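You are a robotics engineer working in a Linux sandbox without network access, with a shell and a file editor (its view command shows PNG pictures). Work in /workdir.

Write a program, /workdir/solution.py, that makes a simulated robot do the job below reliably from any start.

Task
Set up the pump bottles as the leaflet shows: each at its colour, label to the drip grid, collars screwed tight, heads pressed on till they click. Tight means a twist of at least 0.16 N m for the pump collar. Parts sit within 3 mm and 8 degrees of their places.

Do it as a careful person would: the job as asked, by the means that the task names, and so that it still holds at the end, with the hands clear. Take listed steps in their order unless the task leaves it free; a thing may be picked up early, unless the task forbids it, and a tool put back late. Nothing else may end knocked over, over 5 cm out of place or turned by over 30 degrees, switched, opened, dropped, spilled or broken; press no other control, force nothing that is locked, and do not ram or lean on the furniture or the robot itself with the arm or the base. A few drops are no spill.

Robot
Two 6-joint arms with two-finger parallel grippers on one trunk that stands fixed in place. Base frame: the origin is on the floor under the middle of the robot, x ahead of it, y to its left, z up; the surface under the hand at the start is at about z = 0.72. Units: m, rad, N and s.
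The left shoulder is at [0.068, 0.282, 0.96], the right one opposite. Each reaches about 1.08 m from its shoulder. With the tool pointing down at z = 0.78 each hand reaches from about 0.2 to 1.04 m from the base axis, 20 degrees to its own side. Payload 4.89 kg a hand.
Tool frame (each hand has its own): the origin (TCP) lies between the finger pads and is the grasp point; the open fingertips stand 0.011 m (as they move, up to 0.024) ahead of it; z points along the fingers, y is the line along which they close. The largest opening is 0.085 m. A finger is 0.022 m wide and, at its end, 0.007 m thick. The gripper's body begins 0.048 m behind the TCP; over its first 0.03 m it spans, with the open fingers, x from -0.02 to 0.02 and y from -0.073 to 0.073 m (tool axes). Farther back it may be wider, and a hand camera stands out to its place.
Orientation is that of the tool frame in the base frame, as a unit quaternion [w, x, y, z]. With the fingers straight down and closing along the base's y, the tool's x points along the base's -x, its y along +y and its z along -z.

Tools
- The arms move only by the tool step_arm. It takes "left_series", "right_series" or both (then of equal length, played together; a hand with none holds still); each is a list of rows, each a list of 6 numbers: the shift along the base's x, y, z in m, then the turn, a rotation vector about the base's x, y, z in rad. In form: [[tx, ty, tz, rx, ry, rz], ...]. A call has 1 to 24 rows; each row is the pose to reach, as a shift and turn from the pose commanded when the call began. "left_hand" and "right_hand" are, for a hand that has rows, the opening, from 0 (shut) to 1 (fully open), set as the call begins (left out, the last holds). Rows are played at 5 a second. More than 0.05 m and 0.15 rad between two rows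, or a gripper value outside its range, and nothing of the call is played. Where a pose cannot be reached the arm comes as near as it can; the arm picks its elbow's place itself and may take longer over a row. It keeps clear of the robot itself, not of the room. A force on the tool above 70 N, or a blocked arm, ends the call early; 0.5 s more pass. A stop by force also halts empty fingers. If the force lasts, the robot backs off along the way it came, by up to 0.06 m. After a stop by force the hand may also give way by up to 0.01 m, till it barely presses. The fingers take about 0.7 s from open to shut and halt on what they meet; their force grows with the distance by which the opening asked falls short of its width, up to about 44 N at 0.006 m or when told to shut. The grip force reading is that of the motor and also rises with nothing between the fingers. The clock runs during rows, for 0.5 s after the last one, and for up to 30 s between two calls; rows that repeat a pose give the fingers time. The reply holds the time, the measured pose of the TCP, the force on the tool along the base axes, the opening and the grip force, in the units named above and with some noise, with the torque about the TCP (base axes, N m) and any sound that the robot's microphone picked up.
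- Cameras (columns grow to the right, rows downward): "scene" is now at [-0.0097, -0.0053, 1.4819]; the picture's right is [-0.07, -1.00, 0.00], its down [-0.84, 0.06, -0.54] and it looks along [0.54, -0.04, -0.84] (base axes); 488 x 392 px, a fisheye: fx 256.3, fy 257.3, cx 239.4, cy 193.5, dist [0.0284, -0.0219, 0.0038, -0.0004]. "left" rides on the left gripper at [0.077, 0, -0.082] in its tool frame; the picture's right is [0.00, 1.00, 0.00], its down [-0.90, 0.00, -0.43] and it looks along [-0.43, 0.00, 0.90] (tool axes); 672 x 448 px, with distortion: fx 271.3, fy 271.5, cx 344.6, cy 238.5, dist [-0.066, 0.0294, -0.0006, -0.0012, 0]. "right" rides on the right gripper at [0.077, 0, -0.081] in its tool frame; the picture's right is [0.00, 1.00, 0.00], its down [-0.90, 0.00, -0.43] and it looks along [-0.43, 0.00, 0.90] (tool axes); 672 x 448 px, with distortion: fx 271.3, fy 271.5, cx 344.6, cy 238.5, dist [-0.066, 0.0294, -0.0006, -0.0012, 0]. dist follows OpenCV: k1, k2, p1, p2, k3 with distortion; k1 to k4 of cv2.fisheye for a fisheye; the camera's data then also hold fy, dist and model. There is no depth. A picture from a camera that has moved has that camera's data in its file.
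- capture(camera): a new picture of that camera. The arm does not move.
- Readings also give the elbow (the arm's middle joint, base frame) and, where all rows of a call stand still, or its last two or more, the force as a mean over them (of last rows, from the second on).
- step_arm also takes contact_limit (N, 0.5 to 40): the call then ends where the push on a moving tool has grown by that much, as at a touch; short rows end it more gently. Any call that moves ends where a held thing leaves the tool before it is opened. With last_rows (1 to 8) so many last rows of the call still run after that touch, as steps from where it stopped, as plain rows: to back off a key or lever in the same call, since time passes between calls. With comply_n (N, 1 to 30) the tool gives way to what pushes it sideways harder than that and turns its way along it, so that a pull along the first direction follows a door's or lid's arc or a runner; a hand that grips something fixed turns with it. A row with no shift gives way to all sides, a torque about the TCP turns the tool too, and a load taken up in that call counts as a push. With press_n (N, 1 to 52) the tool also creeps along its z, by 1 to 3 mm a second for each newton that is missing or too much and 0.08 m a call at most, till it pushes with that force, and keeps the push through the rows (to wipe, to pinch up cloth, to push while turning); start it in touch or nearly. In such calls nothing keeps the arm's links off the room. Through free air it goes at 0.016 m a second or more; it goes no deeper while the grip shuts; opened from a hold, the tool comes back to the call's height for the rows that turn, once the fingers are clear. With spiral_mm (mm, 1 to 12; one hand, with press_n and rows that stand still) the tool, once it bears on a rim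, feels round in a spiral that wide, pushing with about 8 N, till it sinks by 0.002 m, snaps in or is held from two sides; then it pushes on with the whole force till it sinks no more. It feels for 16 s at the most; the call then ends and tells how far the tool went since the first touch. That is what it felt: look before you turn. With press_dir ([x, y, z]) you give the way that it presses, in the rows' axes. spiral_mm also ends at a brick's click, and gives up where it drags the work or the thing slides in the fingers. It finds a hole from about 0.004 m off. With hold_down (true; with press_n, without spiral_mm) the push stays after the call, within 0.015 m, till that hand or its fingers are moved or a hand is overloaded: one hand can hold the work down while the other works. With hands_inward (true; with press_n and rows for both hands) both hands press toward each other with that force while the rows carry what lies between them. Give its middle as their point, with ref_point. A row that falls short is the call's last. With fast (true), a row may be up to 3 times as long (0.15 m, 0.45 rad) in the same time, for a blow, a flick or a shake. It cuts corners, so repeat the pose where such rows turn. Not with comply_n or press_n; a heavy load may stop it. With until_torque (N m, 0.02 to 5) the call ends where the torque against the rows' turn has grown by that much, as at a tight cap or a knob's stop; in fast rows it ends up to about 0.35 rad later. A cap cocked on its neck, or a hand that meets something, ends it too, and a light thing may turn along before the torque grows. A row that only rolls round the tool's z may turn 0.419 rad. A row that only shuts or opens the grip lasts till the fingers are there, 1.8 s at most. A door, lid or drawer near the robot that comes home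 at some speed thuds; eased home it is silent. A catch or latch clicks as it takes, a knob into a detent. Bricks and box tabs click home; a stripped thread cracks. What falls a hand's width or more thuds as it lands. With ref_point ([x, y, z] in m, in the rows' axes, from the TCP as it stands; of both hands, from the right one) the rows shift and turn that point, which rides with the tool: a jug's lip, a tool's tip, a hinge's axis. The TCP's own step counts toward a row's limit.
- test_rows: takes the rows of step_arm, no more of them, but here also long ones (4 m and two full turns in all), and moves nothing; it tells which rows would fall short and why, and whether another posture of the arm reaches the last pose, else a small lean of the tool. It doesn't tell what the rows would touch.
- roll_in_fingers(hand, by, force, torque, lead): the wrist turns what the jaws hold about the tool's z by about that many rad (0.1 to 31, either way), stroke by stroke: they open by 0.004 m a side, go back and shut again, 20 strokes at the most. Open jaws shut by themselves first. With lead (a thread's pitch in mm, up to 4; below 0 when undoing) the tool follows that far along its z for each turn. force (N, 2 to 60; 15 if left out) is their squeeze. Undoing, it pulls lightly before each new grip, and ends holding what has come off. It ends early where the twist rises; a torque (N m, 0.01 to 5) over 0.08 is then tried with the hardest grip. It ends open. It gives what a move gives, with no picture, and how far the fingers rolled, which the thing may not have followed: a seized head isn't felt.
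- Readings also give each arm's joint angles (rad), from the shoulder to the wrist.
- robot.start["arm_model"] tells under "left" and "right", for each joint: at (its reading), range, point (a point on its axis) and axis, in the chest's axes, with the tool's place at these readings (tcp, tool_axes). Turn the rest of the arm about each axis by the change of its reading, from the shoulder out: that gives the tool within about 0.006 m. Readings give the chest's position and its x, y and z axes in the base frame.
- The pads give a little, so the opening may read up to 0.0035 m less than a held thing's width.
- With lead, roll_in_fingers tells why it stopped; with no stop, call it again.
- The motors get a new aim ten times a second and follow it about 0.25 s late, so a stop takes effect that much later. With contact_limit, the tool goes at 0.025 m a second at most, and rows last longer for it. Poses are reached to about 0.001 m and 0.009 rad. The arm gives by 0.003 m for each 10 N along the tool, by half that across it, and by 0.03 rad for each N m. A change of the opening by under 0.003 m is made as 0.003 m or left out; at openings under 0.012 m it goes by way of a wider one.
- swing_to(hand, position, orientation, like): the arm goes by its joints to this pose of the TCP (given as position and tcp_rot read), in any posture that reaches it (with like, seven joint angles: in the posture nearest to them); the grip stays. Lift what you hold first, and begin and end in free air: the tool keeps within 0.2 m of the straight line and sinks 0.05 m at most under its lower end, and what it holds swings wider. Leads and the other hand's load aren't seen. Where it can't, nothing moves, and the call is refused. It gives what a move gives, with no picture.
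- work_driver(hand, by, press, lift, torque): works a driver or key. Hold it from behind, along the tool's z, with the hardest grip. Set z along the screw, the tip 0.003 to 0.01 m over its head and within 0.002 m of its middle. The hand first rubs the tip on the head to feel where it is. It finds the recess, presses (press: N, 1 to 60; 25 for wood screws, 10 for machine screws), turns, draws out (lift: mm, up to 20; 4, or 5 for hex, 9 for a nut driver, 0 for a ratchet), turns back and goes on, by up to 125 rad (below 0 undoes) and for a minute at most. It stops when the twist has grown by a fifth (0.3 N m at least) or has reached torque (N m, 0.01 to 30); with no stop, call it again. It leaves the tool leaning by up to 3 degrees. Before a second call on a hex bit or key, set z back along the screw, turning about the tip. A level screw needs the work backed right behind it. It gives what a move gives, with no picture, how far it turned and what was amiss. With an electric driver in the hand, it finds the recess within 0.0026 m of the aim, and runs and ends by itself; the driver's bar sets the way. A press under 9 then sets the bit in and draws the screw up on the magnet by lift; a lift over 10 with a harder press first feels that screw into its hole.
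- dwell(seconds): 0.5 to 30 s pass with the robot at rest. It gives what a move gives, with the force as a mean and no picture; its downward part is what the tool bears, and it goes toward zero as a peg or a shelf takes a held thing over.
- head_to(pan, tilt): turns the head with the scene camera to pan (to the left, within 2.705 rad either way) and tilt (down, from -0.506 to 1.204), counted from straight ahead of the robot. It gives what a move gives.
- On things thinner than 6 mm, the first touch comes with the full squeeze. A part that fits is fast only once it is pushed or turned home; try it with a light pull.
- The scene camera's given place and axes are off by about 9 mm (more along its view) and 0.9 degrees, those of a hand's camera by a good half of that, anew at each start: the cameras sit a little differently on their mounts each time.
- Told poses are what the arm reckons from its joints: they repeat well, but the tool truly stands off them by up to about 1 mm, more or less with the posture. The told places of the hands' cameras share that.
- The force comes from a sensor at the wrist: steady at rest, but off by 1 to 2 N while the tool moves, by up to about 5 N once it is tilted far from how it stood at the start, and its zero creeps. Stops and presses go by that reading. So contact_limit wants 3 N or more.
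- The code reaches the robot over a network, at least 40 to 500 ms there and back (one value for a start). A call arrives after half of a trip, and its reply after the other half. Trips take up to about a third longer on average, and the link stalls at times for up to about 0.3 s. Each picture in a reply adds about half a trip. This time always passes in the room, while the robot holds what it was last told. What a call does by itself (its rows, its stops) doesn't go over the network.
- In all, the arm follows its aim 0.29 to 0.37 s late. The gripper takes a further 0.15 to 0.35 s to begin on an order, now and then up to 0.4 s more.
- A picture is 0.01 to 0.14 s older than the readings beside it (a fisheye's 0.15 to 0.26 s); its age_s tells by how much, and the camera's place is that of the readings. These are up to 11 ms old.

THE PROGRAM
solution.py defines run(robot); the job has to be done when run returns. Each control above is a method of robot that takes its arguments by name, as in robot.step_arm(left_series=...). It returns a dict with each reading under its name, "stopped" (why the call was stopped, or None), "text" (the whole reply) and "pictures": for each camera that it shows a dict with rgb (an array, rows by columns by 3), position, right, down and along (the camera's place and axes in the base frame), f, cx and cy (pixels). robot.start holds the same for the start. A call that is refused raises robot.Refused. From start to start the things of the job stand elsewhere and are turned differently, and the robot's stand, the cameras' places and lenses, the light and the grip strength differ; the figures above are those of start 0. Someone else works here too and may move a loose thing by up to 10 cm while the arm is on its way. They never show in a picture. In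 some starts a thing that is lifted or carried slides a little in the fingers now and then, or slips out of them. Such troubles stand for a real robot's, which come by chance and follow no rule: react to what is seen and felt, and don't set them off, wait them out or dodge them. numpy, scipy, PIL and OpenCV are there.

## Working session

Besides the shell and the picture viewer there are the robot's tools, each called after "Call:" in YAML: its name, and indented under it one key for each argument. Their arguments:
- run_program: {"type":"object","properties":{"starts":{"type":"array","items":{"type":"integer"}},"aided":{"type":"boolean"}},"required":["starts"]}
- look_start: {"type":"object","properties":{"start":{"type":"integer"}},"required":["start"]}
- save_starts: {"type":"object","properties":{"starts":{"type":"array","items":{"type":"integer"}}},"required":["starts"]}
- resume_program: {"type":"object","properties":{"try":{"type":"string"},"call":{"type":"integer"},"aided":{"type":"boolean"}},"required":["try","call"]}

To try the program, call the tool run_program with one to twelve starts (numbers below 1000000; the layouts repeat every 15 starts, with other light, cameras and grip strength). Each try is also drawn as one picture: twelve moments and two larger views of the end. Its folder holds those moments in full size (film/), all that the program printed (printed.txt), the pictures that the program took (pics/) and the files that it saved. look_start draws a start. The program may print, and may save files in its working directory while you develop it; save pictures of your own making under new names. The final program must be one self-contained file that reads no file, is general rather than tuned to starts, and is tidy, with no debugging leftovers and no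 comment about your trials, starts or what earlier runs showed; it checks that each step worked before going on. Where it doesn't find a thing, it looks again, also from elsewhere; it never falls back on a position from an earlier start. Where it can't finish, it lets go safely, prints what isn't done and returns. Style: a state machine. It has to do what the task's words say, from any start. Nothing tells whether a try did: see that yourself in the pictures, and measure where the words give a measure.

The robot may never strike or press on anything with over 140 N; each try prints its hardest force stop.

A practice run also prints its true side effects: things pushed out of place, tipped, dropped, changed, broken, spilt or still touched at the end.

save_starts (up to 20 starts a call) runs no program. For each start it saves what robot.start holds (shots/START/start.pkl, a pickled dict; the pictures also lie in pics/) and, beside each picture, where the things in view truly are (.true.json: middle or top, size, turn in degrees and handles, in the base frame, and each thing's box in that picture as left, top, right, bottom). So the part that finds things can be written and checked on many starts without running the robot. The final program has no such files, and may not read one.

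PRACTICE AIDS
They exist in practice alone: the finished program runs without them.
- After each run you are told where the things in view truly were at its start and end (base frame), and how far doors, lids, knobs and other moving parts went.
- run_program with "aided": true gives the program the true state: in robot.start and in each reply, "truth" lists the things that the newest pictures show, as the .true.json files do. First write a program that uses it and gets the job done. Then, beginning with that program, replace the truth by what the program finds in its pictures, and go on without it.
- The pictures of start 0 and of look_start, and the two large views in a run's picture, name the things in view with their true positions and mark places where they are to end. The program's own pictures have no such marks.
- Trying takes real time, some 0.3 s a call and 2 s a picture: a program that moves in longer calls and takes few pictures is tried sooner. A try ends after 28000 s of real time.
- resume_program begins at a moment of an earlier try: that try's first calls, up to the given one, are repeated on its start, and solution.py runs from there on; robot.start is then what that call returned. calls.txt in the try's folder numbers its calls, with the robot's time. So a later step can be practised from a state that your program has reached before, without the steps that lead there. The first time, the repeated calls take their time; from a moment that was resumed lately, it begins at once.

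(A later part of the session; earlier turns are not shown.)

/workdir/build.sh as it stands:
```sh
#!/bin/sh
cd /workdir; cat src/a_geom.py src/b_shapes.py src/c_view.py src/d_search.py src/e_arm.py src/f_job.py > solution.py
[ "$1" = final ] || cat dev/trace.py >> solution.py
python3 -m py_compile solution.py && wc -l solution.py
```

View /workdir/runs/051_start57/film.png

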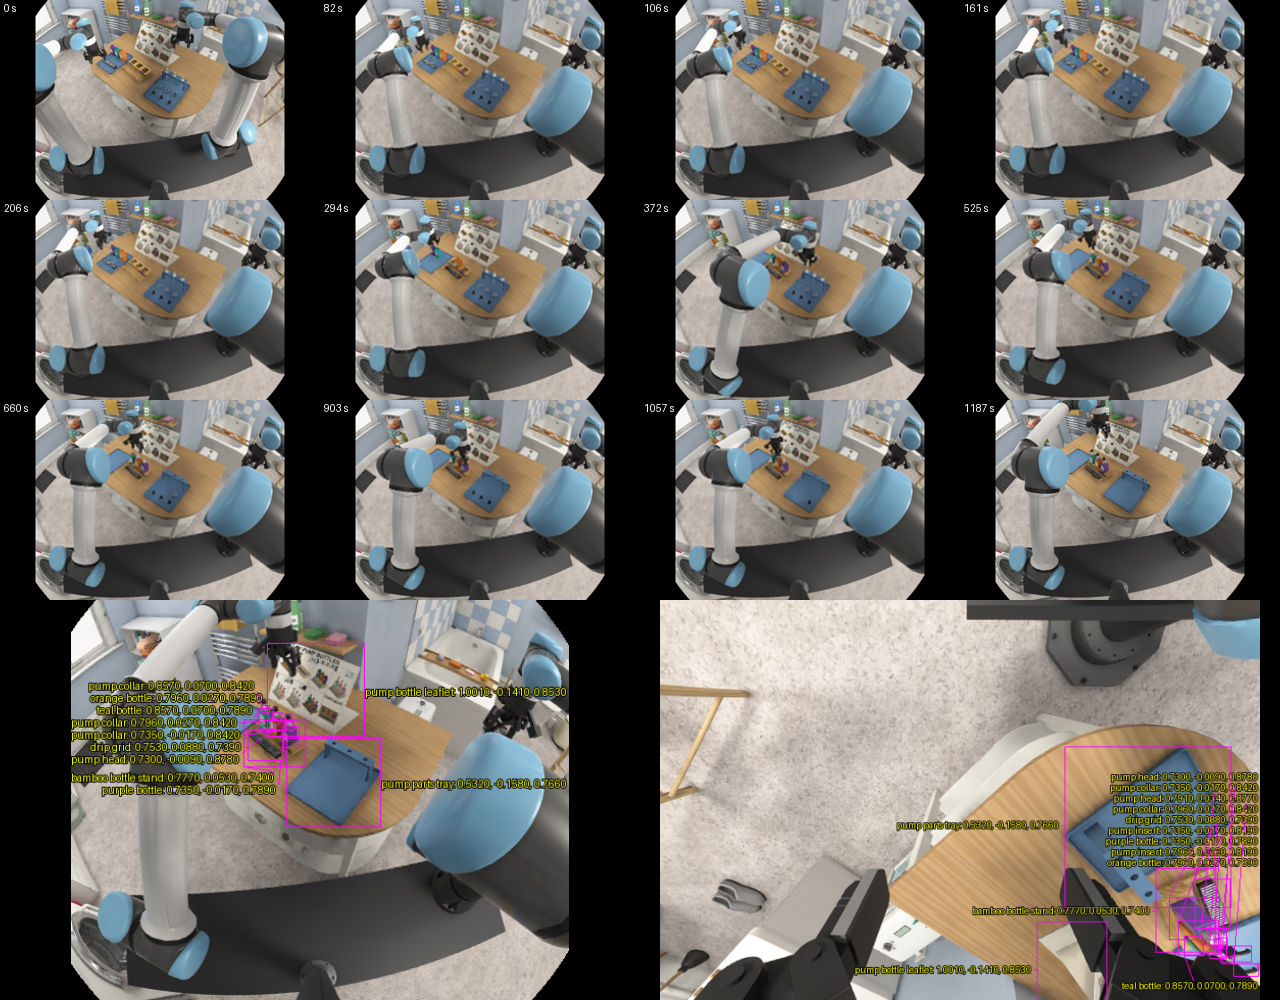

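```bash
cd /workdir && ./build.sh final && wc solution.py && grep -n -i -E "trace|debug|open\(|np\.save|imwrite|pickle|truth|start [0-9]|trial" solution.py; python3 -c "import ast;ast.parse(open('solution.py').read())" && sed -n 1,80p solution.py
```

```text
2073 solution.py
  2073  12015 100070 solution.py
"""Sets up the pump bottles in their stand: drip grid, bottles, inserts, collars and heads.

The left arm does the work and finds everything with its own camera. Things are spotted by their
colours and placed by fitting their known shapes to the edges in the pictures.

The job is a state machine (class Job). It surveys the table, calibrates the camera on the stand and
reads the colours of its tabs. Each step of the leaflet then runs through

    CHOOSE -> APPROACH -> GRASP -> CARRY -> SEAT -> VERIFY

and counts as done only once VERIFY has seen it so. A collar also passes TIGHTEN, which measures the
twist; a head is pressed until it clicks. The other states deal with things that have been moved,
have slipped or lie where the hand has no room.
"""

import enum
import itertools
from collections import Counter
from copy import copy
from dataclasses import dataclass, replace
from functools import cached_property, lru_cache

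import cv2
import numpy as np
from scipy.optimize import least_squares
from scipy.spatial.distance import cdist
from scipy.spatial.transform import Rotation

MM = 0.001
DEG = np.pi / 180
EX, EY, EZ = np.eye(3)


# ----------------------------------------------------------------------------------------------
# Geometry
# ----------------------------------------------------------------------------------------------

def unit(v):
    return v / np.maximum(np.linalg.norm(v, axis=-1, keepdims=True), 1e-12)


def turn(vector):
    return cv2.Rodrigues(np.asarray(vector, float))[0]


def turn_of(matrix):
    return Rotation.from_matrix(matrix).as_rotvec()


def ramp(value, low, high):
    return np.clip((value - low) / (high - low), 0, 1)


def wrap(angle, period=2 * np.pi):
    return (angle + period / 2) % period - period / 2


def lattice(xs, ys, zs):
    return np.stack(np.meshgrid(xs, ys, zs), -1).reshape(-1, 3).astype(float)


class Pose:
    """A rigid frame: origin p and axes R (columns)."""

    def __init__(self, p=(0, 0, 0), R=np.eye(3)):
        self.p, self.R = np.array(p, float), np.array(R, float)

    @staticmethod
    def upright(x, y, z, yaw=0.0):
        return Pose((x, y, z), turn(EZ * yaw))

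    def __matmul__(self, other):
        return Pose(self.at(other.p), self.R @ other.R)

    def inverse(self):
        return Pose(-self.p @ self.R, self.R.T)

    def at(self, local):
        return np.asarray(local, float) @ self.R.T + self.p
```

Call:
run_program:
  starts: [100,101,102,103,104,105,106,107,108,109,110,111]
  aided: false

```text
start 100: the program ran to its end; ended at 964 s after 459 calls; force stops 0; side effects: none; picture: runs/052_start100/film.png
truly, at the start (base frame, m): bamboo bottle stand middle [0.733, 0.206, 0.74], turned -124.0 degrees; teal bottle middle [0.948, 0.366, 0.781], turned -136.0 degrees; pump insert middle [0.569, -0.032, 0.786], turned -136.0 degrees; orange bottle middle [0.896, 0.316, 0.781], turned -136.0 degrees; pump insert middle [0.523, -0.078, 0.786], turned -136.0 degrees; purple bottle middle [1.001, 0.416, 0.781], turned -136.0 degrees; pump insert middle [0.476, -0.123, 0.786], turned -136.0 degrees; drip grid middle [0.855, 0.434, 0.731], turned -147.0 degrees; pump collar middle [0.509, 0.034, 0.732], turned -136.0 degrees; pump head middle [0.453, 0.091, 0.733], turned -136.0 degrees; pump collar middle [0.46, -0.013, 0.732], turned -136.0 degrees; pump head middle [0.404, 0.044, 0.733], turned -136.0 degrees; pump collar middle [0.411, -0.061, 0.732], turned -136.0 degrees; pump head middle [0.356, -0.004, 0.733], turned -136.0 degrees; pump parts tray middle [0.463, -0.017, 0.766], turned -136.0 degrees; pump bottle leaflet middle [0.923, -0.018, 0.853], turned -127.0 degrees
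truly, at the end (base frame, m): bamboo bottle stand middle [0.733, 0.206, 0.74], turned -124.0 degrees; teal bottle middle [0.802, 0.25, 0.789], turned -126.0 degrees; pump insert middle [0.76, 0.188, 0.819], turned -143.0 degrees; orange bottle middle [0.759, 0.188, 0.789], turned -126.0 degrees; pump insert middle [0.802, 0.25, 0.819], turned -143.0 degrees; purple bottle middle [0.717, 0.126, 0.789], turned -126.0 degrees; pump insert middle [0.717, 0.126, 0.819], turned -129.0 degrees; drip grid middle [0.698, 0.231, 0.739], turned -124.0 degrees; pump collar middle [0.759, 0.188, 0.842], turned -149.0 degrees; pump head middle [0.752, 0.194, 0.877], turned -127.0 degrees; pump collar middle [0.802, 0.25, 0.842], turned -150.0 degrees; pump head middle [0.794, 0.256, 0.877], turned -126.0 degrees; pump collar middle [0.717, 0.126, 0.842], turned -139.0 degrees; pump head middle [0.709, 0.132, 0.877], turned -127.0 degrees; pump bottle leaflet middle [0.923, -0.018, 0.853], turned -127.0 degrees; pump parts tray middle [0.463, -0.017, 0.766], turned -136.0 degrees
The pump bottles are set up.

start 101: the program ran to its end; ended at 983 s after 495 calls; force stops 0; side effects: none; picture: runs/052_start101/film.png
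truly, at the start (base frame, m): bamboo bottle stand middle [0.776, 0.131, 0.74], turned -151.0 degrees; teal bottle middle [1.063, 0.284, 0.781], turned -124.0 degrees; pump insert middle [0.668, -0.127, 0.786], turned -130.0 degrees; orange bottle middle [1.023, 0.224, 0.781], turned -124.0 degrees; pump insert middle [0.625, -0.177, 0.786], turned -130.0 degrees; purple bottle middle [1.104, 0.345, 0.781], turned -124.0 degrees; pump insert middle [0.583, -0.226, 0.786], turned -130.0 degrees; drip grid middle [0.963, 0.351, 0.731], turned -124.0 degrees; pump collar middle [0.601, -0.067, 0.732], turned -130.0 degrees; pump head middle [0.54, -0.015, 0.733], turned -130.0 degrees; pump collar middle [0.557, -0.118, 0.732], turned -130.0 degrees; pump head middle [0.496, -0.067, 0.733], turned -130.0 degrees; pump collar middle [0.513, -0.17, 0.732], turned -130.0 degrees; pump head middle [0.452, -0.119, 0.733], turned -130.0 degrees; pump parts tray middle [0.561, -0.122, 0.766], turned -130.0 degrees; empty bottle tray middle [1.013, 0.318, 0.728], turned -124.0 degrees
truly, at the end (base frame, m): bamboo bottle stand middle [0.776, 0.131, 0.74], turned -151.0 degrees; teal bottle middle [0.857, 0.139, 0.789], turned -153.0 degrees; pump insert middle [0.857, 0.139, 0.819], turned -166.0 degrees; orange bottle middle [0.791, 0.103, 0.789], turned -153.0 degrees; pump insert middle [0.791, 0.103, 0.819], turned -169.0 degrees; purple bottle middle [0.726, 0.067, 0.789], turned -153.0 degrees; pump insert middle [0.726, 0.067, 0.819], turned -152.0 degrees; drip grid middle [0.756, 0.169, 0.739], turned -151.0 degrees; pump collar middle [0.857, 0.139, 0.842], turned -173.0 degrees; pump head middle [0.853, 0.148, 0.877], turned -154.0 degrees; pump collar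 middle [0.791, 0.103, 0.842], turned -174.0 degrees; pump head middle [0.787, 0.111, 0.877], turned -154.0 degrees; pump collar middle [0.726, 0.067, 0.842], turned -156.0 degrees; pump head middle [0.721, 0.075, 0.877], turned -153.0 degrees; pump parts tray middle [0.561, -0.122, 0.766], turned -130.0 degrees; pump bottle leaflet middle [0.997, -0.128, 0.853], turned -135.0 degrees
The pump bottles are set up.

start 102: the program ran to its end; ended at 1204 s after 486 calls; force stops 0; side effects: none; picture: runs/052_start102/film.png
truly, at the start (base frame, m): bamboo bottle stand middle [0.777, 0.053, 0.74], turned -144.0 degrees; teal bottle middle [0.999, 0.215, 0.781], turned -137.0 degrees; pump insert middle [0.639, -0.172, 0.786], turned -135.0 degrees; orange bottle middle [0.946, 0.166, 0.781], turned -137.0 degrees; pump insert middle [0.593, -0.218, 0.786], turned -135.0 degrees; purple bottle middle [1.053, 0.264, 0.781], turned -137.0 degrees; pump insert middle [0.547, -0.264, 0.786], turned -135.0 degrees; drip grid middle [0.918, 0.303, 0.731], turned -137.0 degrees; pump collar middle [0.577, -0.106, 0.732], turned -135.0 degrees; pump head middle [0.521, -0.05, 0.733], turned -135.0 degrees; pump collar middle [0.529, -0.154, 0.732], turned -135.0 degrees; pump head middle [0.473, -0.098, 0.733], turned -135.0 degrees; pump collar middle [0.481, -0.202, 0.732], turned -135.0 degrees; pump head middle [0.425, -0.146, 0.733], turned -135.0 degrees; pump parts tray middle [0.532, -0.158, 0.766], turned -135.0 degrees
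truly, at the end (base frame, m): bamboo bottle stand middle [0.777, 0.052, 0.74], turned -145.0 degrees; teal bottle middle [0.857, 0.07, 0.789], turned -146.0 degrees; pump insert middle [0.857, 0.07, 0.819], turned -163.0 degrees; orange bottle middle [0.796, 0.027, 0.789], turned -146.0 degrees; pump insert middle [0.797, 0.026, 0.819], turned -149.0 degrees; purple bottle middle [0.735, -0.017, 0.789], turned -146.0 degrees; pump insert middle [0.736, -0.017, 0.819], turned -146.0 degrees; drip grid middle [0.753, 0.088, 0.739], turned -145.0 degrees; pump collar middle [0.857, 0.07, 0.842], turned -169.0 degrees; pump head middle [0.852, 0.078, 0.877], turned -147.0 degrees; pump collar middle [0.796, 0.027, 0.842], turned -155.0 degrees; pump head middle [0.791, 0.034, 0.877], turned -147.0 degrees; pump collar middle [0.735, -0.017, 0.842], turned -157.0 degrees; pump head middle [0.731, -0.009, 0.877], turned -149.0 degrees; pump bottle leaflet middle [1.001, -0.141, 0.853], turned -140.0 degrees; pump parts tray middle [0.532, -0.158, 0.766], turned -135.0 degrees
The pump bottles are set up.

start 103: the program ran to its end; ended at 754 s after 189 calls; force stops 0; side effects: none; picture: runs/052_start103/film.png
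truly, at the start (base frame, m): bamboo bottle stand middle [0.71, 0.115, 0.74], turned -115.0 degrees; teal bottle middle [0.975, 0.304, 0.781], turned -135.0 degrees; pump insert middle [0.568, -0.101, 0.786], turned -135.0 degrees; orange bottle middle [0.924, 0.253, 0.781], turned -135.0 degrees; pump insert middle [0.522, -0.147, 0.786], turned -135.0 degrees; purple bottle middle [1.026, 0.356, 0.781], turned -135.0 degrees; pump insert middle [0.476, -0.193, 0.786], turned -135.0 degrees; drip grid middle [0.889, 0.389, 0.731], turned -135.0 degrees; pump collar middle [0.506, -0.035, 0.732], turned -135.0 degrees; pump head middle [0.45, 0.021, 0.733], turned -135.0 degrees; pump collar middle [0.458, -0.083, 0.732], turned -135.0 degrees; pump head middle [0.402, -0.027, 0.733], turned -135.0 degrees; pump collar middle [0.41, -0.132, 0.732], turned -135.0 degrees; pump head middle [0.354, -0.075, 0.733], turned -135.0 degrees; pump parts tray middle [0.462, -0.087, 0.766], turned -135.0 degrees; pump bottle leaflet middle [0.884, -0.097, 0.853], turned -130.0 degrees
truly, at the end (base frame, m): bamboo bottle stand middle [0.71, 0.115, 0.74], turned -115.0 degrees; teal bottle middle [0.771, 0.169, 0.789], turned -116.0 degrees; pump insert middle [0.568, -0.101, 0.786], turned -135.0 degrees; orange bottle middle [0.74, 0.102, 0.789], turned -115.0 degrees; pump insert middle [0.522, -0.147, 0.786], turned -135.0 degrees; purple bottle middle [1.092, 0.422, 0.75], turned 45.0 degrees; pump insert middle [0.476, -0.193, 0.786], turned -135.0 degrees; drip grid middle [0.672, 0.134, 0.739], turned -115.0 degrees; pump collar middle [0.506, -0.035, 0.732], turned -135.0 degrees; pump head middle [0.45, 0.021, 0.733], turned -135.0 degrees; pump collar middle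 [0.458, -0.083, 0.732], turned -135.0 degrees; pump head middle [0.402, -0.027, 0.733], turned -135.0 degrees; pump collar middle [0.41, -0.132, 0.732], turned -135.0 degrees; pump head middle [0.354, -0.075, 0.733], turned -135.0 degrees; empty bottle tray middle [0.932, 0.347, 0.728], turned -135.0 degrees
Interrupted in GRASP: stopped in row 2 (left hand): the held thing left the tool; the commanded pose is now the measured one
No way to take the purple bottle where it is.
No way to take the purple bottle where it is.
No way to take the purple bottle where it is.
No way to take the purple bottle where it is.
No way to take the purple bottle where it is.
Not done: purple bottle at its tab; insert in the teal bottle; insert in the orange bottle; insert in the purple bottle; collar tight on the teal bottle; collar tight on the orange bottle; collar tight on the purple bottle; head clicked onto the teal bottle; head clicked onto the orange bottle; head clicked onto the purple bottle

start 104: the program ran to its end; ended at 994 s after 441 calls; force stops 0; side effects: none; picture: runs/052_start104/film.png
truly, at the start (base frame, m): bamboo bottle stand middle [0.71, 0.143, 0.74], turned -101.0 degrees; teal bottle middle [0.989, 0.324, 0.781], turned -138.0 degrees; pump insert middle [0.568, -0.101, 0.786], turned -135.0 degrees; orange bottle middle [0.935, 0.275, 0.781], turned -138.0 degrees; pump insert middle [0.522, -0.147, 0.786], turned -135.0 degrees; purple bottle middle [1.044, 0.372, 0.781], turned -138.0 degrees; pump insert middle [0.476, -0.193, 0.786], turned -135.0 degrees; drip grid middle [0.91, 0.414, 0.731], turned -138.0 degrees; pump collar middle [0.506, -0.035, 0.732], turned -135.0 degrees; pump head middle [0.45, 0.021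, 0.733], turned -135.0 degrees; pump collar middle [0.476, -0.115, 0.732], turned 90.0 degrees; pump head middle [0.402, -0.027, 0.733], turned -135.0 degrees; pump collar middle [0.41, -0.132, 0.732], turned -135.0 degrees; pump head middle [0.354, -0.075, 0.733], turned -135.0 degrees; pump parts tray middle [0.462, -0.087, 0.766], turned -135.0 degrees; empty bottle tray middle [0.95, 0.369, 0.728], turned -138.0 degrees
truly, at the end (base frame, m): bamboo bottle stand middle [0.711, 0.143, 0.74], turned -101.0 degrees; teal bottle middle [0.756, 0.21, 0.789], turned -103.0 degrees; pump insert middle [0.757, 0.21, 0.819], turned -132.0 degrees; orange bottle middle [0.742, 0.137, 0.789], turned -103.0 degrees; pump insert middle [0.742, 0.137, 0.819], turned -103.0 degrees; purple bottle middle [0.728, 0.063, 0.789], turned -103.0 degrees; pump insert middle [0.728, 0.063, 0.819], turned -104.0 degrees; drip grid middle [0.669, 0.152, 0.739], turned -101.0 degrees; pump collar middle [0.756, 0.21, 0.842], turned -125.0 degrees; pump head middle [0.747, 0.212, 0.877], turned -103.0 degrees; pump collar middle [0.728, 0.063, 0.842], turned 114.0 degrees; pump head middle [0.733, 0.139, 0.877], turned -102.0 degrees; pump collar middle [0.742, 0.137, 0.842], turned -110.0 degrees; pump head middle [0.718, 0.065, 0.877], turned -103.0 degrees; pump bottle leaflet middle [0.895, -0.114, 0.853], turned -132.0 degrees; tile sponge middle [1.068, -0.205, 0.997]
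The pump bottles are set up.

start 105: the program ran to its end; ended at 1039 s after 447 calls; force stops 0; side effects: none; picture: runs/052_start105/film.png
truly, at the start (base frame, m): bamboo bottle stand middle [0.717, 0.12, 0.74], turned -105.0 degrees; teal bottle middle [1.03, 0.301, 0.781], turned -129.0 degrees; pump insert middle [0.604, -0.129, 0.786], turned -134.0 degrees; orange bottle middle [0.984, 0.244, 0.781], turned -129.0 degrees; pump insert middle [0.559, -0.176, 0.786], turned -134.0 degrees; purple bottle middle [1.075, 0.357, 0.781], turned -129.0 degrees; pump insert middle [0.513, -0.222, 0.786], turned -134.0 degrees; drip grid middle [0.936, 0.376, 0.731], turned -129.0 degrees; pump collar middle [0.542, -0.064, 0.732], turned -134.0 degrees; pump head middle [0.485, -0.009, 0.733], turned -134.0 degrees; pump collar middle [0.509, -0.116, 0.732], turned 106.0 degrees; pump head middle [0.437, -0.057, 0.733], turned -134.0 degrees; pump collar middle [0.447, -0.162, 0.732], turned -134.0 degrees; pump head middle [0.39, -0.106, 0.733], turned -134.0 degrees; pump bottle leaflet middle [0.92, -0.138, 0.853], turned -135.0 degrees; pump parts tray middle [0.498, -0.116, 0.766], turned -134.0 degrees
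truly, at the end (base frame, m): bamboo bottle stand middle [0.717, 0.12, 0.74], turned -106.0 degrees; teal bottle middle [0.768, 0.184, 0.789], turned -107.0 degrees; pump insert middle [0.767, 0.184, 0.819], turned -122.0 degrees; orange bottle middle [0.748, 0.112, 0.789], turned -107.0 degrees; pump insert middle [0.747, 0.111, 0.819], turned -108.0 degrees; purple bottle middle [0.728, 0.04, 0.789], turned -107.0 degrees; pump insert middle [0.728, 0.039, 0.819], turned -108.0 degrees; drip grid middle [0.676, 0.132, 0.739], turned -105.0 degrees; pump collar middle [0.768, 0.184, 0.842], turned -129.0 degrees; pump head middle [0.758, 0.187, 0.877], turned -108.0 degrees; pump collar middle [0.728, 0.04, 0.842], turned 126.0 degrees; pump head middle [0.738, 0.114, 0.877], turned -107.0 degrees; pump collar middle [0.748, 0.112, 0.842], turned -113.0 degrees; pump head middle [0.718, 0.042, 0.877], turned -107.0 degrees; pump bottle leaflet middle [0.92, -0.138, 0.853], turned -135.0 degrees; pump parts tray middle [0.498, -0.116, 0.766], turned -134.0 degrees
The pump bottles are set up.

start 106: the program ran to its end; ended at 943 s after 283 calls; force stops 0; side effects: none; picture: runs/052_start106/film.png
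truly, at the start (base frame, m): bamboo bottle stand middle [0.684, 0.075, 0.74], turned -117.0 degrees; teal bottle middle [0.966, 0.251, 0.781], turned -134.0 degrees; pump insert middle [0.603, -0.136, 0.786], turned -135.0 degrees; orange bottle middle [0.916, 0.199, 0.781], turned -134.0 degrees; pump insert middle [0.557, -0.182, 0.786], turned -135.0 degrees; purple bottle middle [1.016, 0.304, 0.781], turned -134.0 degrees; pump insert middle [0.511, -0.228, 0.786], turned -135.0 degrees; drip grid middle [0.905, 0.334, 0.731], turned 44.0 degrees; pump collar middle [0.542, -0.071, 0.732], turned -135.0 degrees; pump head middle [0.485, -0.014, 0.733], turned -135.0 degrees; pump collar middle [0.494, -0.119, 0.732], turned -135.0 degrees; pump head middle [0.437, -0.062, 0.733], turned -135.0 degrees; pump collar middle [0.445, -0.167, 0.732], turned -135.0 degrees; pump head middle [0.389, -0.111, 0.733], turned -135.0 degrees; pump parts tray middle [0.497, -0.122, 0.766], turned -135.0 degrees; empty bottle tray middle [0.922, 0.293, 0.728], turned -134.0 degrees
truly, at the end (base frame, m): bamboo bottle stand middle [0.684, 0.075, 0.74], turned -117.0 degrees; teal bottle middle [0.747, 0.127, 0.789], turned -118.0 degrees; pump insert middle [0.748, 0.127, 0.819], turned -133.0 degrees; orange bottle middle [0.713, 0.06, 0.789], turned -117.0 degrees; pump insert middle [0.713, 0.06, 0.819], turned -118.0 degrees; purple bottle middle [0.678, -0.007, 0.789], turned -117.0 degrees; pump insert middle [0.678, -0.008, 0.819], turned -115.0 degrees; drip grid middle [0.646, 0.095, 0.739], turned 63.0 degrees; pump collar middle [0.542, -0.071, 0.732], turned -135.0 degrees; pump head middle [0.485, -0.014, 0.733], turned -135.0 degrees; pump collar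 middle [0.494, -0.119, 0.732], turned -135.0 degrees; pump head middle [0.437, -0.062, 0.733], turned -135.0 degrees; pump collar middle [0.445, -0.167, 0.732], turned -135.0 degrees; pump head middle [0.389, -0.111, 0.733], turned -135.0 degrees; empty bottle tray middle [0.922, 0.293, 0.728], turned -134.0 degrees
Not done: insert in the purple bottle; collar tight on the teal bottle; collar tight on the orange bottle; collar tight on the purple bottle; head clicked onto the teal bottle; head clicked onto the orange bottle; head clicked onto the purple bottle

start 107: the program ran to its end; ended at 1090 s after 457 calls; force stops 0; side effects: none; picture: runs/052_start107/film.png
truly, at the start (base frame, m): bamboo bottle stand middle [0.734, 0.083, 0.74], turned -115.0 degrees; teal bottle middle [1.036, 0.274, 0.781], turned -139.0 degrees; pump insert middle [0.604, -0.139, 0.786], turned -137.0 degrees; orange bottle middle [0.981, 0.227, 0.781], turned -139.0 degrees; pump insert middle [0.556, -0.183, 0.786], turned -137.0 degrees; purple bottle middle [1.091, 0.322, 0.781], turned -139.0 degrees; pump insert middle [0.509, -0.228, 0.786], turned -137.0 degrees; drip grid middle [0.957, 0.365, 0.731], turned -139.0 degrees; pump collar middle [0.545, -0.071, 0.732], turned -137.0 degrees; pump head middle [0.491, -0.013, 0.733], turned -137.0 degrees; pump collar middle [0.557, -0.124, 0.732], turned 130.0 degrees; pump head middle [0.441, -0.059, 0.733], turned -137.0 degrees; pump collar middle [0.445, -0.164, 0.732], turned -137.0 degrees; pump head middle [0.391, -0.105, 0.733], turned -137.0 degrees; pump parts tray middle [0.499, -0.121, 0.766], turned -137.0 degrees; empty bottle tray middle [0.997, 0.32, 0.728], turned -139.0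 degrees
truly, at the end (base frame, m): bamboo bottle stand middle [0.734, 0.083, 0.74], turned -116.0 degrees; teal bottle middle [0.796, 0.137, 0.789], turned -117.0 degrees; pump insert middle [0.796, 0.136, 0.819], turned -134.0 degrees; orange bottle middle [0.763, 0.069, 0.789], turned -117.0 degrees; pump insert middle [0.764, 0.069, 0.819], turned -120.0 degrees; purple bottle middle [0.731, 0.001, 0.789], turned -117.0 degrees; pump insert middle [0.731, 0.001, 0.819], turned -121.0 degrees; drip grid middle [0.696, 0.102, 0.739], turned -116.0 degrees; pump collar middle [0.796, 0.137, 0.842], turned -141.0 degrees; pump head middle [0.787, 0.141, 0.878], turned -118.0 degrees; pump collar middle [0.731, 0.001, 0.842], turned 140.0 degrees; pump head middle [0.755, 0.074, 0.877], turned -118.0 degrees; pump collar middle [0.763, 0.069, 0.842], turned -127.0 degrees; pump head middle [0.723, 0.005, 0.877], turned -117.0 degrees; pump bottle leaflet middle [0.963, -0.143, 0.853], turned -138.0 degrees; pump parts tray middle [0.499, -0.121, 0.766], turned -137.0 degrees
The pump bottles are set up.

start 108: the program ran to its end; ended at 1070 s after 467 calls; force stops 0; side effects: none; picture: runs/052_start108/film.png
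truly, at the start (base frame, m): bamboo bottle stand middle [0.767, 0.151, 0.74], turned -136.0 degrees; teal bottle middle [1.069, 0.352, 0.781], turned -134.0 degrees; pump insert middle [0.674, -0.062, 0.786], turned -132.0 degrees; orange bottle middle [1.018, 0.3, 0.781], turned -134.0 degrees; pump insert middle [0.631, -0.11, 0.786], turned -132.0 degrees; purple bottle middle [1.119, 0.405, 0.781], turned -134.0 degrees; pump insert middle [0.588, -0.159, 0.786], turned -132.0 degrees; drip grid middle [0.983, 0.436, 0.731], turned -134.0 degrees; pump collar middle [0.609, 0.001, 0.732], turned -132.0 degrees; pump head middle [0.55, 0.053, 0.733], turned -132.0 degrees; pump collar middle [0.565, -0.029, 0.732], turned -21.0 degrees; pump head middle [0.504, 0.003, 0.733], turned -132.0 degrees; pump collar middle [0.519, -0.101, 0.732], turned -132.0 degrees; pump head middle [0.459, -0.048, 0.733], turned -132.0 degrees; pump parts tray middle [0.568, -0.054, 0.766], turned -132.0 degrees
truly, at the end (base frame, m): bamboo bottle stand middle [0.767, 0.151, 0.74], turned -136.0 degrees; teal bottle middle [0.843, 0.18, 0.789], turned -137.0 degrees; pump insert middle [0.789, 0.128, 0.819], turned -151.0 degrees; orange bottle middle [0.789, 0.128, 0.789], turned -138.0 degrees; pump insert middle [0.844, 0.18, 0.819], turned -154.0 degrees; purple bottle middle [0.735, 0.076, 0.789], turned -137.0 degrees; pump insert middle [0.735, 0.076, 0.819], turned -138.0 degrees; drip grid middle [0.738, 0.182, 0.739], turned -136.0 degrees; pump collar middle [0.789, 0.128, 0.842], turned -159.0 degrees; pump head middle [0.783, 0.135, 0.877], turned -139.0 degrees; pump collar middle [0.843, 0.18, 0.842], turned -63.0 degrees; pump head middle [0.837, 0.187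, 0.877], turned -138.0 degrees; pump collar middle [0.735, 0.076, 0.842], turned -158.0 degrees; pump head middle [0.729, 0.083, 0.877], turned -137.0 degrees; pump parts tray middle [0.568, -0.054, 0.766], turned -132.0 degrees; pump bottle leaflet middle [1.042, -0.012, 0.853], turned -127.0 degrees
The pump bottles are set up.

start 109: the program ran to its end; ended at 1062 s after 462 calls; force stops 0; side effects: none; picture: runs/052_start109/film.png
truly, at the start (base frame, m): bamboo bottle stand middle [0.706, 0.196, 0.74], turned -118.0 degrees; teal bottle middle [0.953, 0.365, 0.781], turned -130.0 degrees; pump insert middle [0.565, -0.035, 0.786], turned -137.0 degrees; orange bottle middle [0.907, 0.309, 0.781], turned -130.0 degrees; pump insert middle [0.517, -0.079, 0.786], turned -137.0 degrees; purple bottle middle [1.0, 0.42, 0.781], turned -130.0 degrees; pump insert middle [0.47, -0.123, 0.786], turned -137.0 degrees; drip grid middle [0.862, 0.442, 0.731], turned -130.0 degrees; pump collar middle [0.506, 0.034, 0.732], turned -137.0 degrees; pump head middle [0.452, 0.092, 0.733], turned -137.0 degrees; pump collar middle [0.456, -0.013, 0.732], turned -137.0 degrees; pump head middle [0.402, 0.046, 0.733], turned -137.0 degrees; pump collar middle [0.406, -0.059, 0.732], turned -137.0 degrees; pump head middle [0.352, 0.0, 0.733], turned -137.0 degrees; pump parts tray middle [0.46, -0.016, 0.766], turned -137.0 degrees; empty bottle tray middle [0.908, 0.403, 0.728], turned -130.0 degrees
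truly, at the end (base frame, m): bamboo bottle stand middle [0.706, 0.196, 0.74], turned -118.0 degrees; teal bottle middle [0.77, 0.247, 0.789], turned -120.0 degrees; pump insert middle [0.734, 0.181, 0.819], turned -138.0 degrees; orange bottle middle [0.734, 0.181, 0.789], turned -120.0 degrees; pump insert middle [0.77, 0.247, 0.819], turned -133.0 degrees; purple bottle middle [0.699, 0.115, 0.789], turned -120.0 degrees; pump insert middle [0.699, 0.115, 0.819], turned -120.0 degrees; drip grid middle [0.669, 0.217, 0.739], turned -118.0 degrees; pump collar middle [0.734, 0.181, 0.842], turned -146.0 degrees; pump head middle [0.726, 0.185, 0.877], turned -121.0 degrees; pump collar middle [0.77, 0.247, 0.842], turned -144.0 degrees; pump head middle [0.761, 0.251, 0.877], turned -120.0 degrees; pump collar middle [0.699, 0.115, 0.842], turned -144.0 degrees; pump head middle [0.691, 0.12, 0.877], turned -121.0 degrees; pump bottle leaflet middle [0.868, -0.035, 0.853], turned -139.0 degrees; pump parts tray middle [0.46, -0.016, 0.766], turned -137.0 degrees
The pump bottles are set up.

start 110: the program ran to its end; ended at 1195 s after 565 calls; force stops 0; side effects: none; picture: runs/052_start110/film.png
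truly, at the start (base frame, m): bamboo bottle stand middle [0.704, 0.101, 0.74], turned -143.0 degrees; teal bottle middle [0.963, 0.247, 0.781], turned -140.0 degrees; pump insert middle [0.599, -0.129, 0.786], turned -133.0 degrees; orange bottle middle [0.908, 0.2, 0.781], turned -140.0 degrees; pump insert middle [0.555, -0.177, 0.786], turned -133.0 degrees; purple bottle middle [1.019, 0.294, 0.781], turned -140.0 degrees; pump insert middle [0.51, -0.224, 0.786], turned -133.0 degrees; drip grid middle [0.902, 0.334, 0.731], turned -104.0 degrees; pump collar middle [0.534, -0.066, 0.732], turned -133.0 degrees; pump head middle [0.476, -0.012, 0.733], turned -133.0 degrees; pump collar middle [0.488, -0.116, 0.732], turned -133.0 degrees; pump head middle [0.43, -0.062, 0.733], turned -133.0 degrees; pump collar middle [0.442, -0.166, 0.732], turned -133.0 degrees; pump head middle [0.384, -0.112, 0.733], turned -133.0 degrees; pump parts tray middle [0.492, -0.119, 0.766], turned -133.0 degrees; empty bottle tray middle [0.924, 0.293, 0.728], turned -140.0 degrees
truly, at the end (base frame, m): bamboo bottle stand middle [0.704, 0.101, 0.74], turned -143.0 degrees; teal bottle middle [0.783, 0.12, 0.789], turned -145.0 degrees; pump insert middle [0.783, 0.12, 0.819], turned -161.0 degrees; orange bottle middle [0.723, 0.076, 0.789], turned -145.0 degrees; pump insert middle [0.723, 0.076, 0.819], turned -144.0 degrees; purple bottle middle [0.663, 0.031, 0.789], turned -145.0 degrees; pump insert middle [0.663, 0.031, 0.819], turned -148.0 degrees; drip grid middle [0.679, 0.136, 0.739], turned 37.0 degrees; pump collar middle [0.783, 0.12, 0.842], turned -167.0 degrees; pump head middle [0.778, 0.128, 0.877], turned -146.0 degrees; pump collar middle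 [0.723, 0.076, 0.842], turned -150.0 degrees; pump head middle [0.717, 0.083, 0.877], turned -146.0 degrees; pump collar middle [0.663, 0.031, 0.842], turned -151.0 degrees; pump head middle [0.657, 0.039, 0.877], turned -145.0 degrees; pump parts tray middle [0.492, -0.119, 0.766], turned -133.0 degrees; pump bottle leaflet middle [0.963, -0.073, 0.853], turned -136.0 degrees
The pump bottles are set up.

start 111: the program ran to its end; ended at 1354 s after 448 calls; force stops 0; side effects: none; picture: runs/052_start111/film.png
truly, at the start (base frame, m): bamboo bottle stand middle [0.724, 0.122, 0.74], turned -122.0 degrees; teal bottle middle [0.976, 0.267, 0.781], turned -138.0 degrees; pump insert middle [0.6, -0.131, 0.786], turned -133.0 degrees; orange bottle middle [0.921, 0.219, 0.781], turned -138.0 degrees; pump insert middle [0.556, -0.179, 0.786], turned -133.0 degrees; purple bottle middle [1.03, 0.316, 0.781], turned -138.0 degrees; pump insert middle [0.512, -0.227, 0.786], turned -133.0 degrees; drip grid middle [0.896, 0.357, 0.731], turned -138.0 degrees; pump collar middle [0.536, -0.068, 0.732], turned -133.0 degrees; pump head middle [0.477, -0.014, 0.733], turned -133.0 degrees; pump collar middle [0.49, -0.118, 0.732], turned -133.0 degrees; pump head middle [0.431, -0.064, 0.733], turned -133.0 degrees; pump collar middle [0.444, -0.168, 0.732], turned -133.0 degrees; pump head middle [0.385, -0.115, 0.733], turned -133.0 degrees; pump parts tray middle [0.493, -0.122, 0.766], turned -133.0 degrees; empty bottle tray middle [0.936, 0.312, 0.728], turned -138.0 degrees
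truly, at the end (base frame, m): bamboo bottle stand middle [0.724, 0.122, 0.74], turned -122.0 degrees; teal bottle middle [0.791, 0.169, 0.789], turned -124.0 degrees; pump insert middle [0.79, 0.168, 0.819], turned -138.0 degrees; orange bottle middle [0.751, 0.105, 0.789], turned -124.0 degrees; pump insert middle [0.751, 0.105, 0.819], turned -121.0 degrees; purple bottle middle [0.711, 0.041, 0.789], turned -123.0 degrees; pump insert middle [0.711, 0.041, 0.819], turned -119.0 degrees; drip grid middle [0.688, 0.145, 0.739], turned -122.0 degrees; pump collar middle [0.791, 0.169, 0.842], turned -144.0 degrees; pump head middle [0.477, -0.014, 0.733], turned -133.0 degrees; pump collar middle [0.546, -0.196, 0.732], turned -134.0 degrees; pump head middle [0.431, -0.064, 0.733], turned -133.0 degrees; pump collar middle [0.751, 0.105, 0.842], turned -121.0 degrees; pump head middle [0.385, -0.115, 0.733], turned -133.0 degrees; empty bottle tray middle [0.936, 0.312, 0.728], turned -138.0 degrees
No way to take the collar where it is.
No way to take the collar where it is.
No way to take the collar where it is.
No way to take the collar where it is.
Not done: collar tight on the purple bottle; head clicked onto the teal bottle; head clicked onto the orange bottle; head clicked onto the purple bottle
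```

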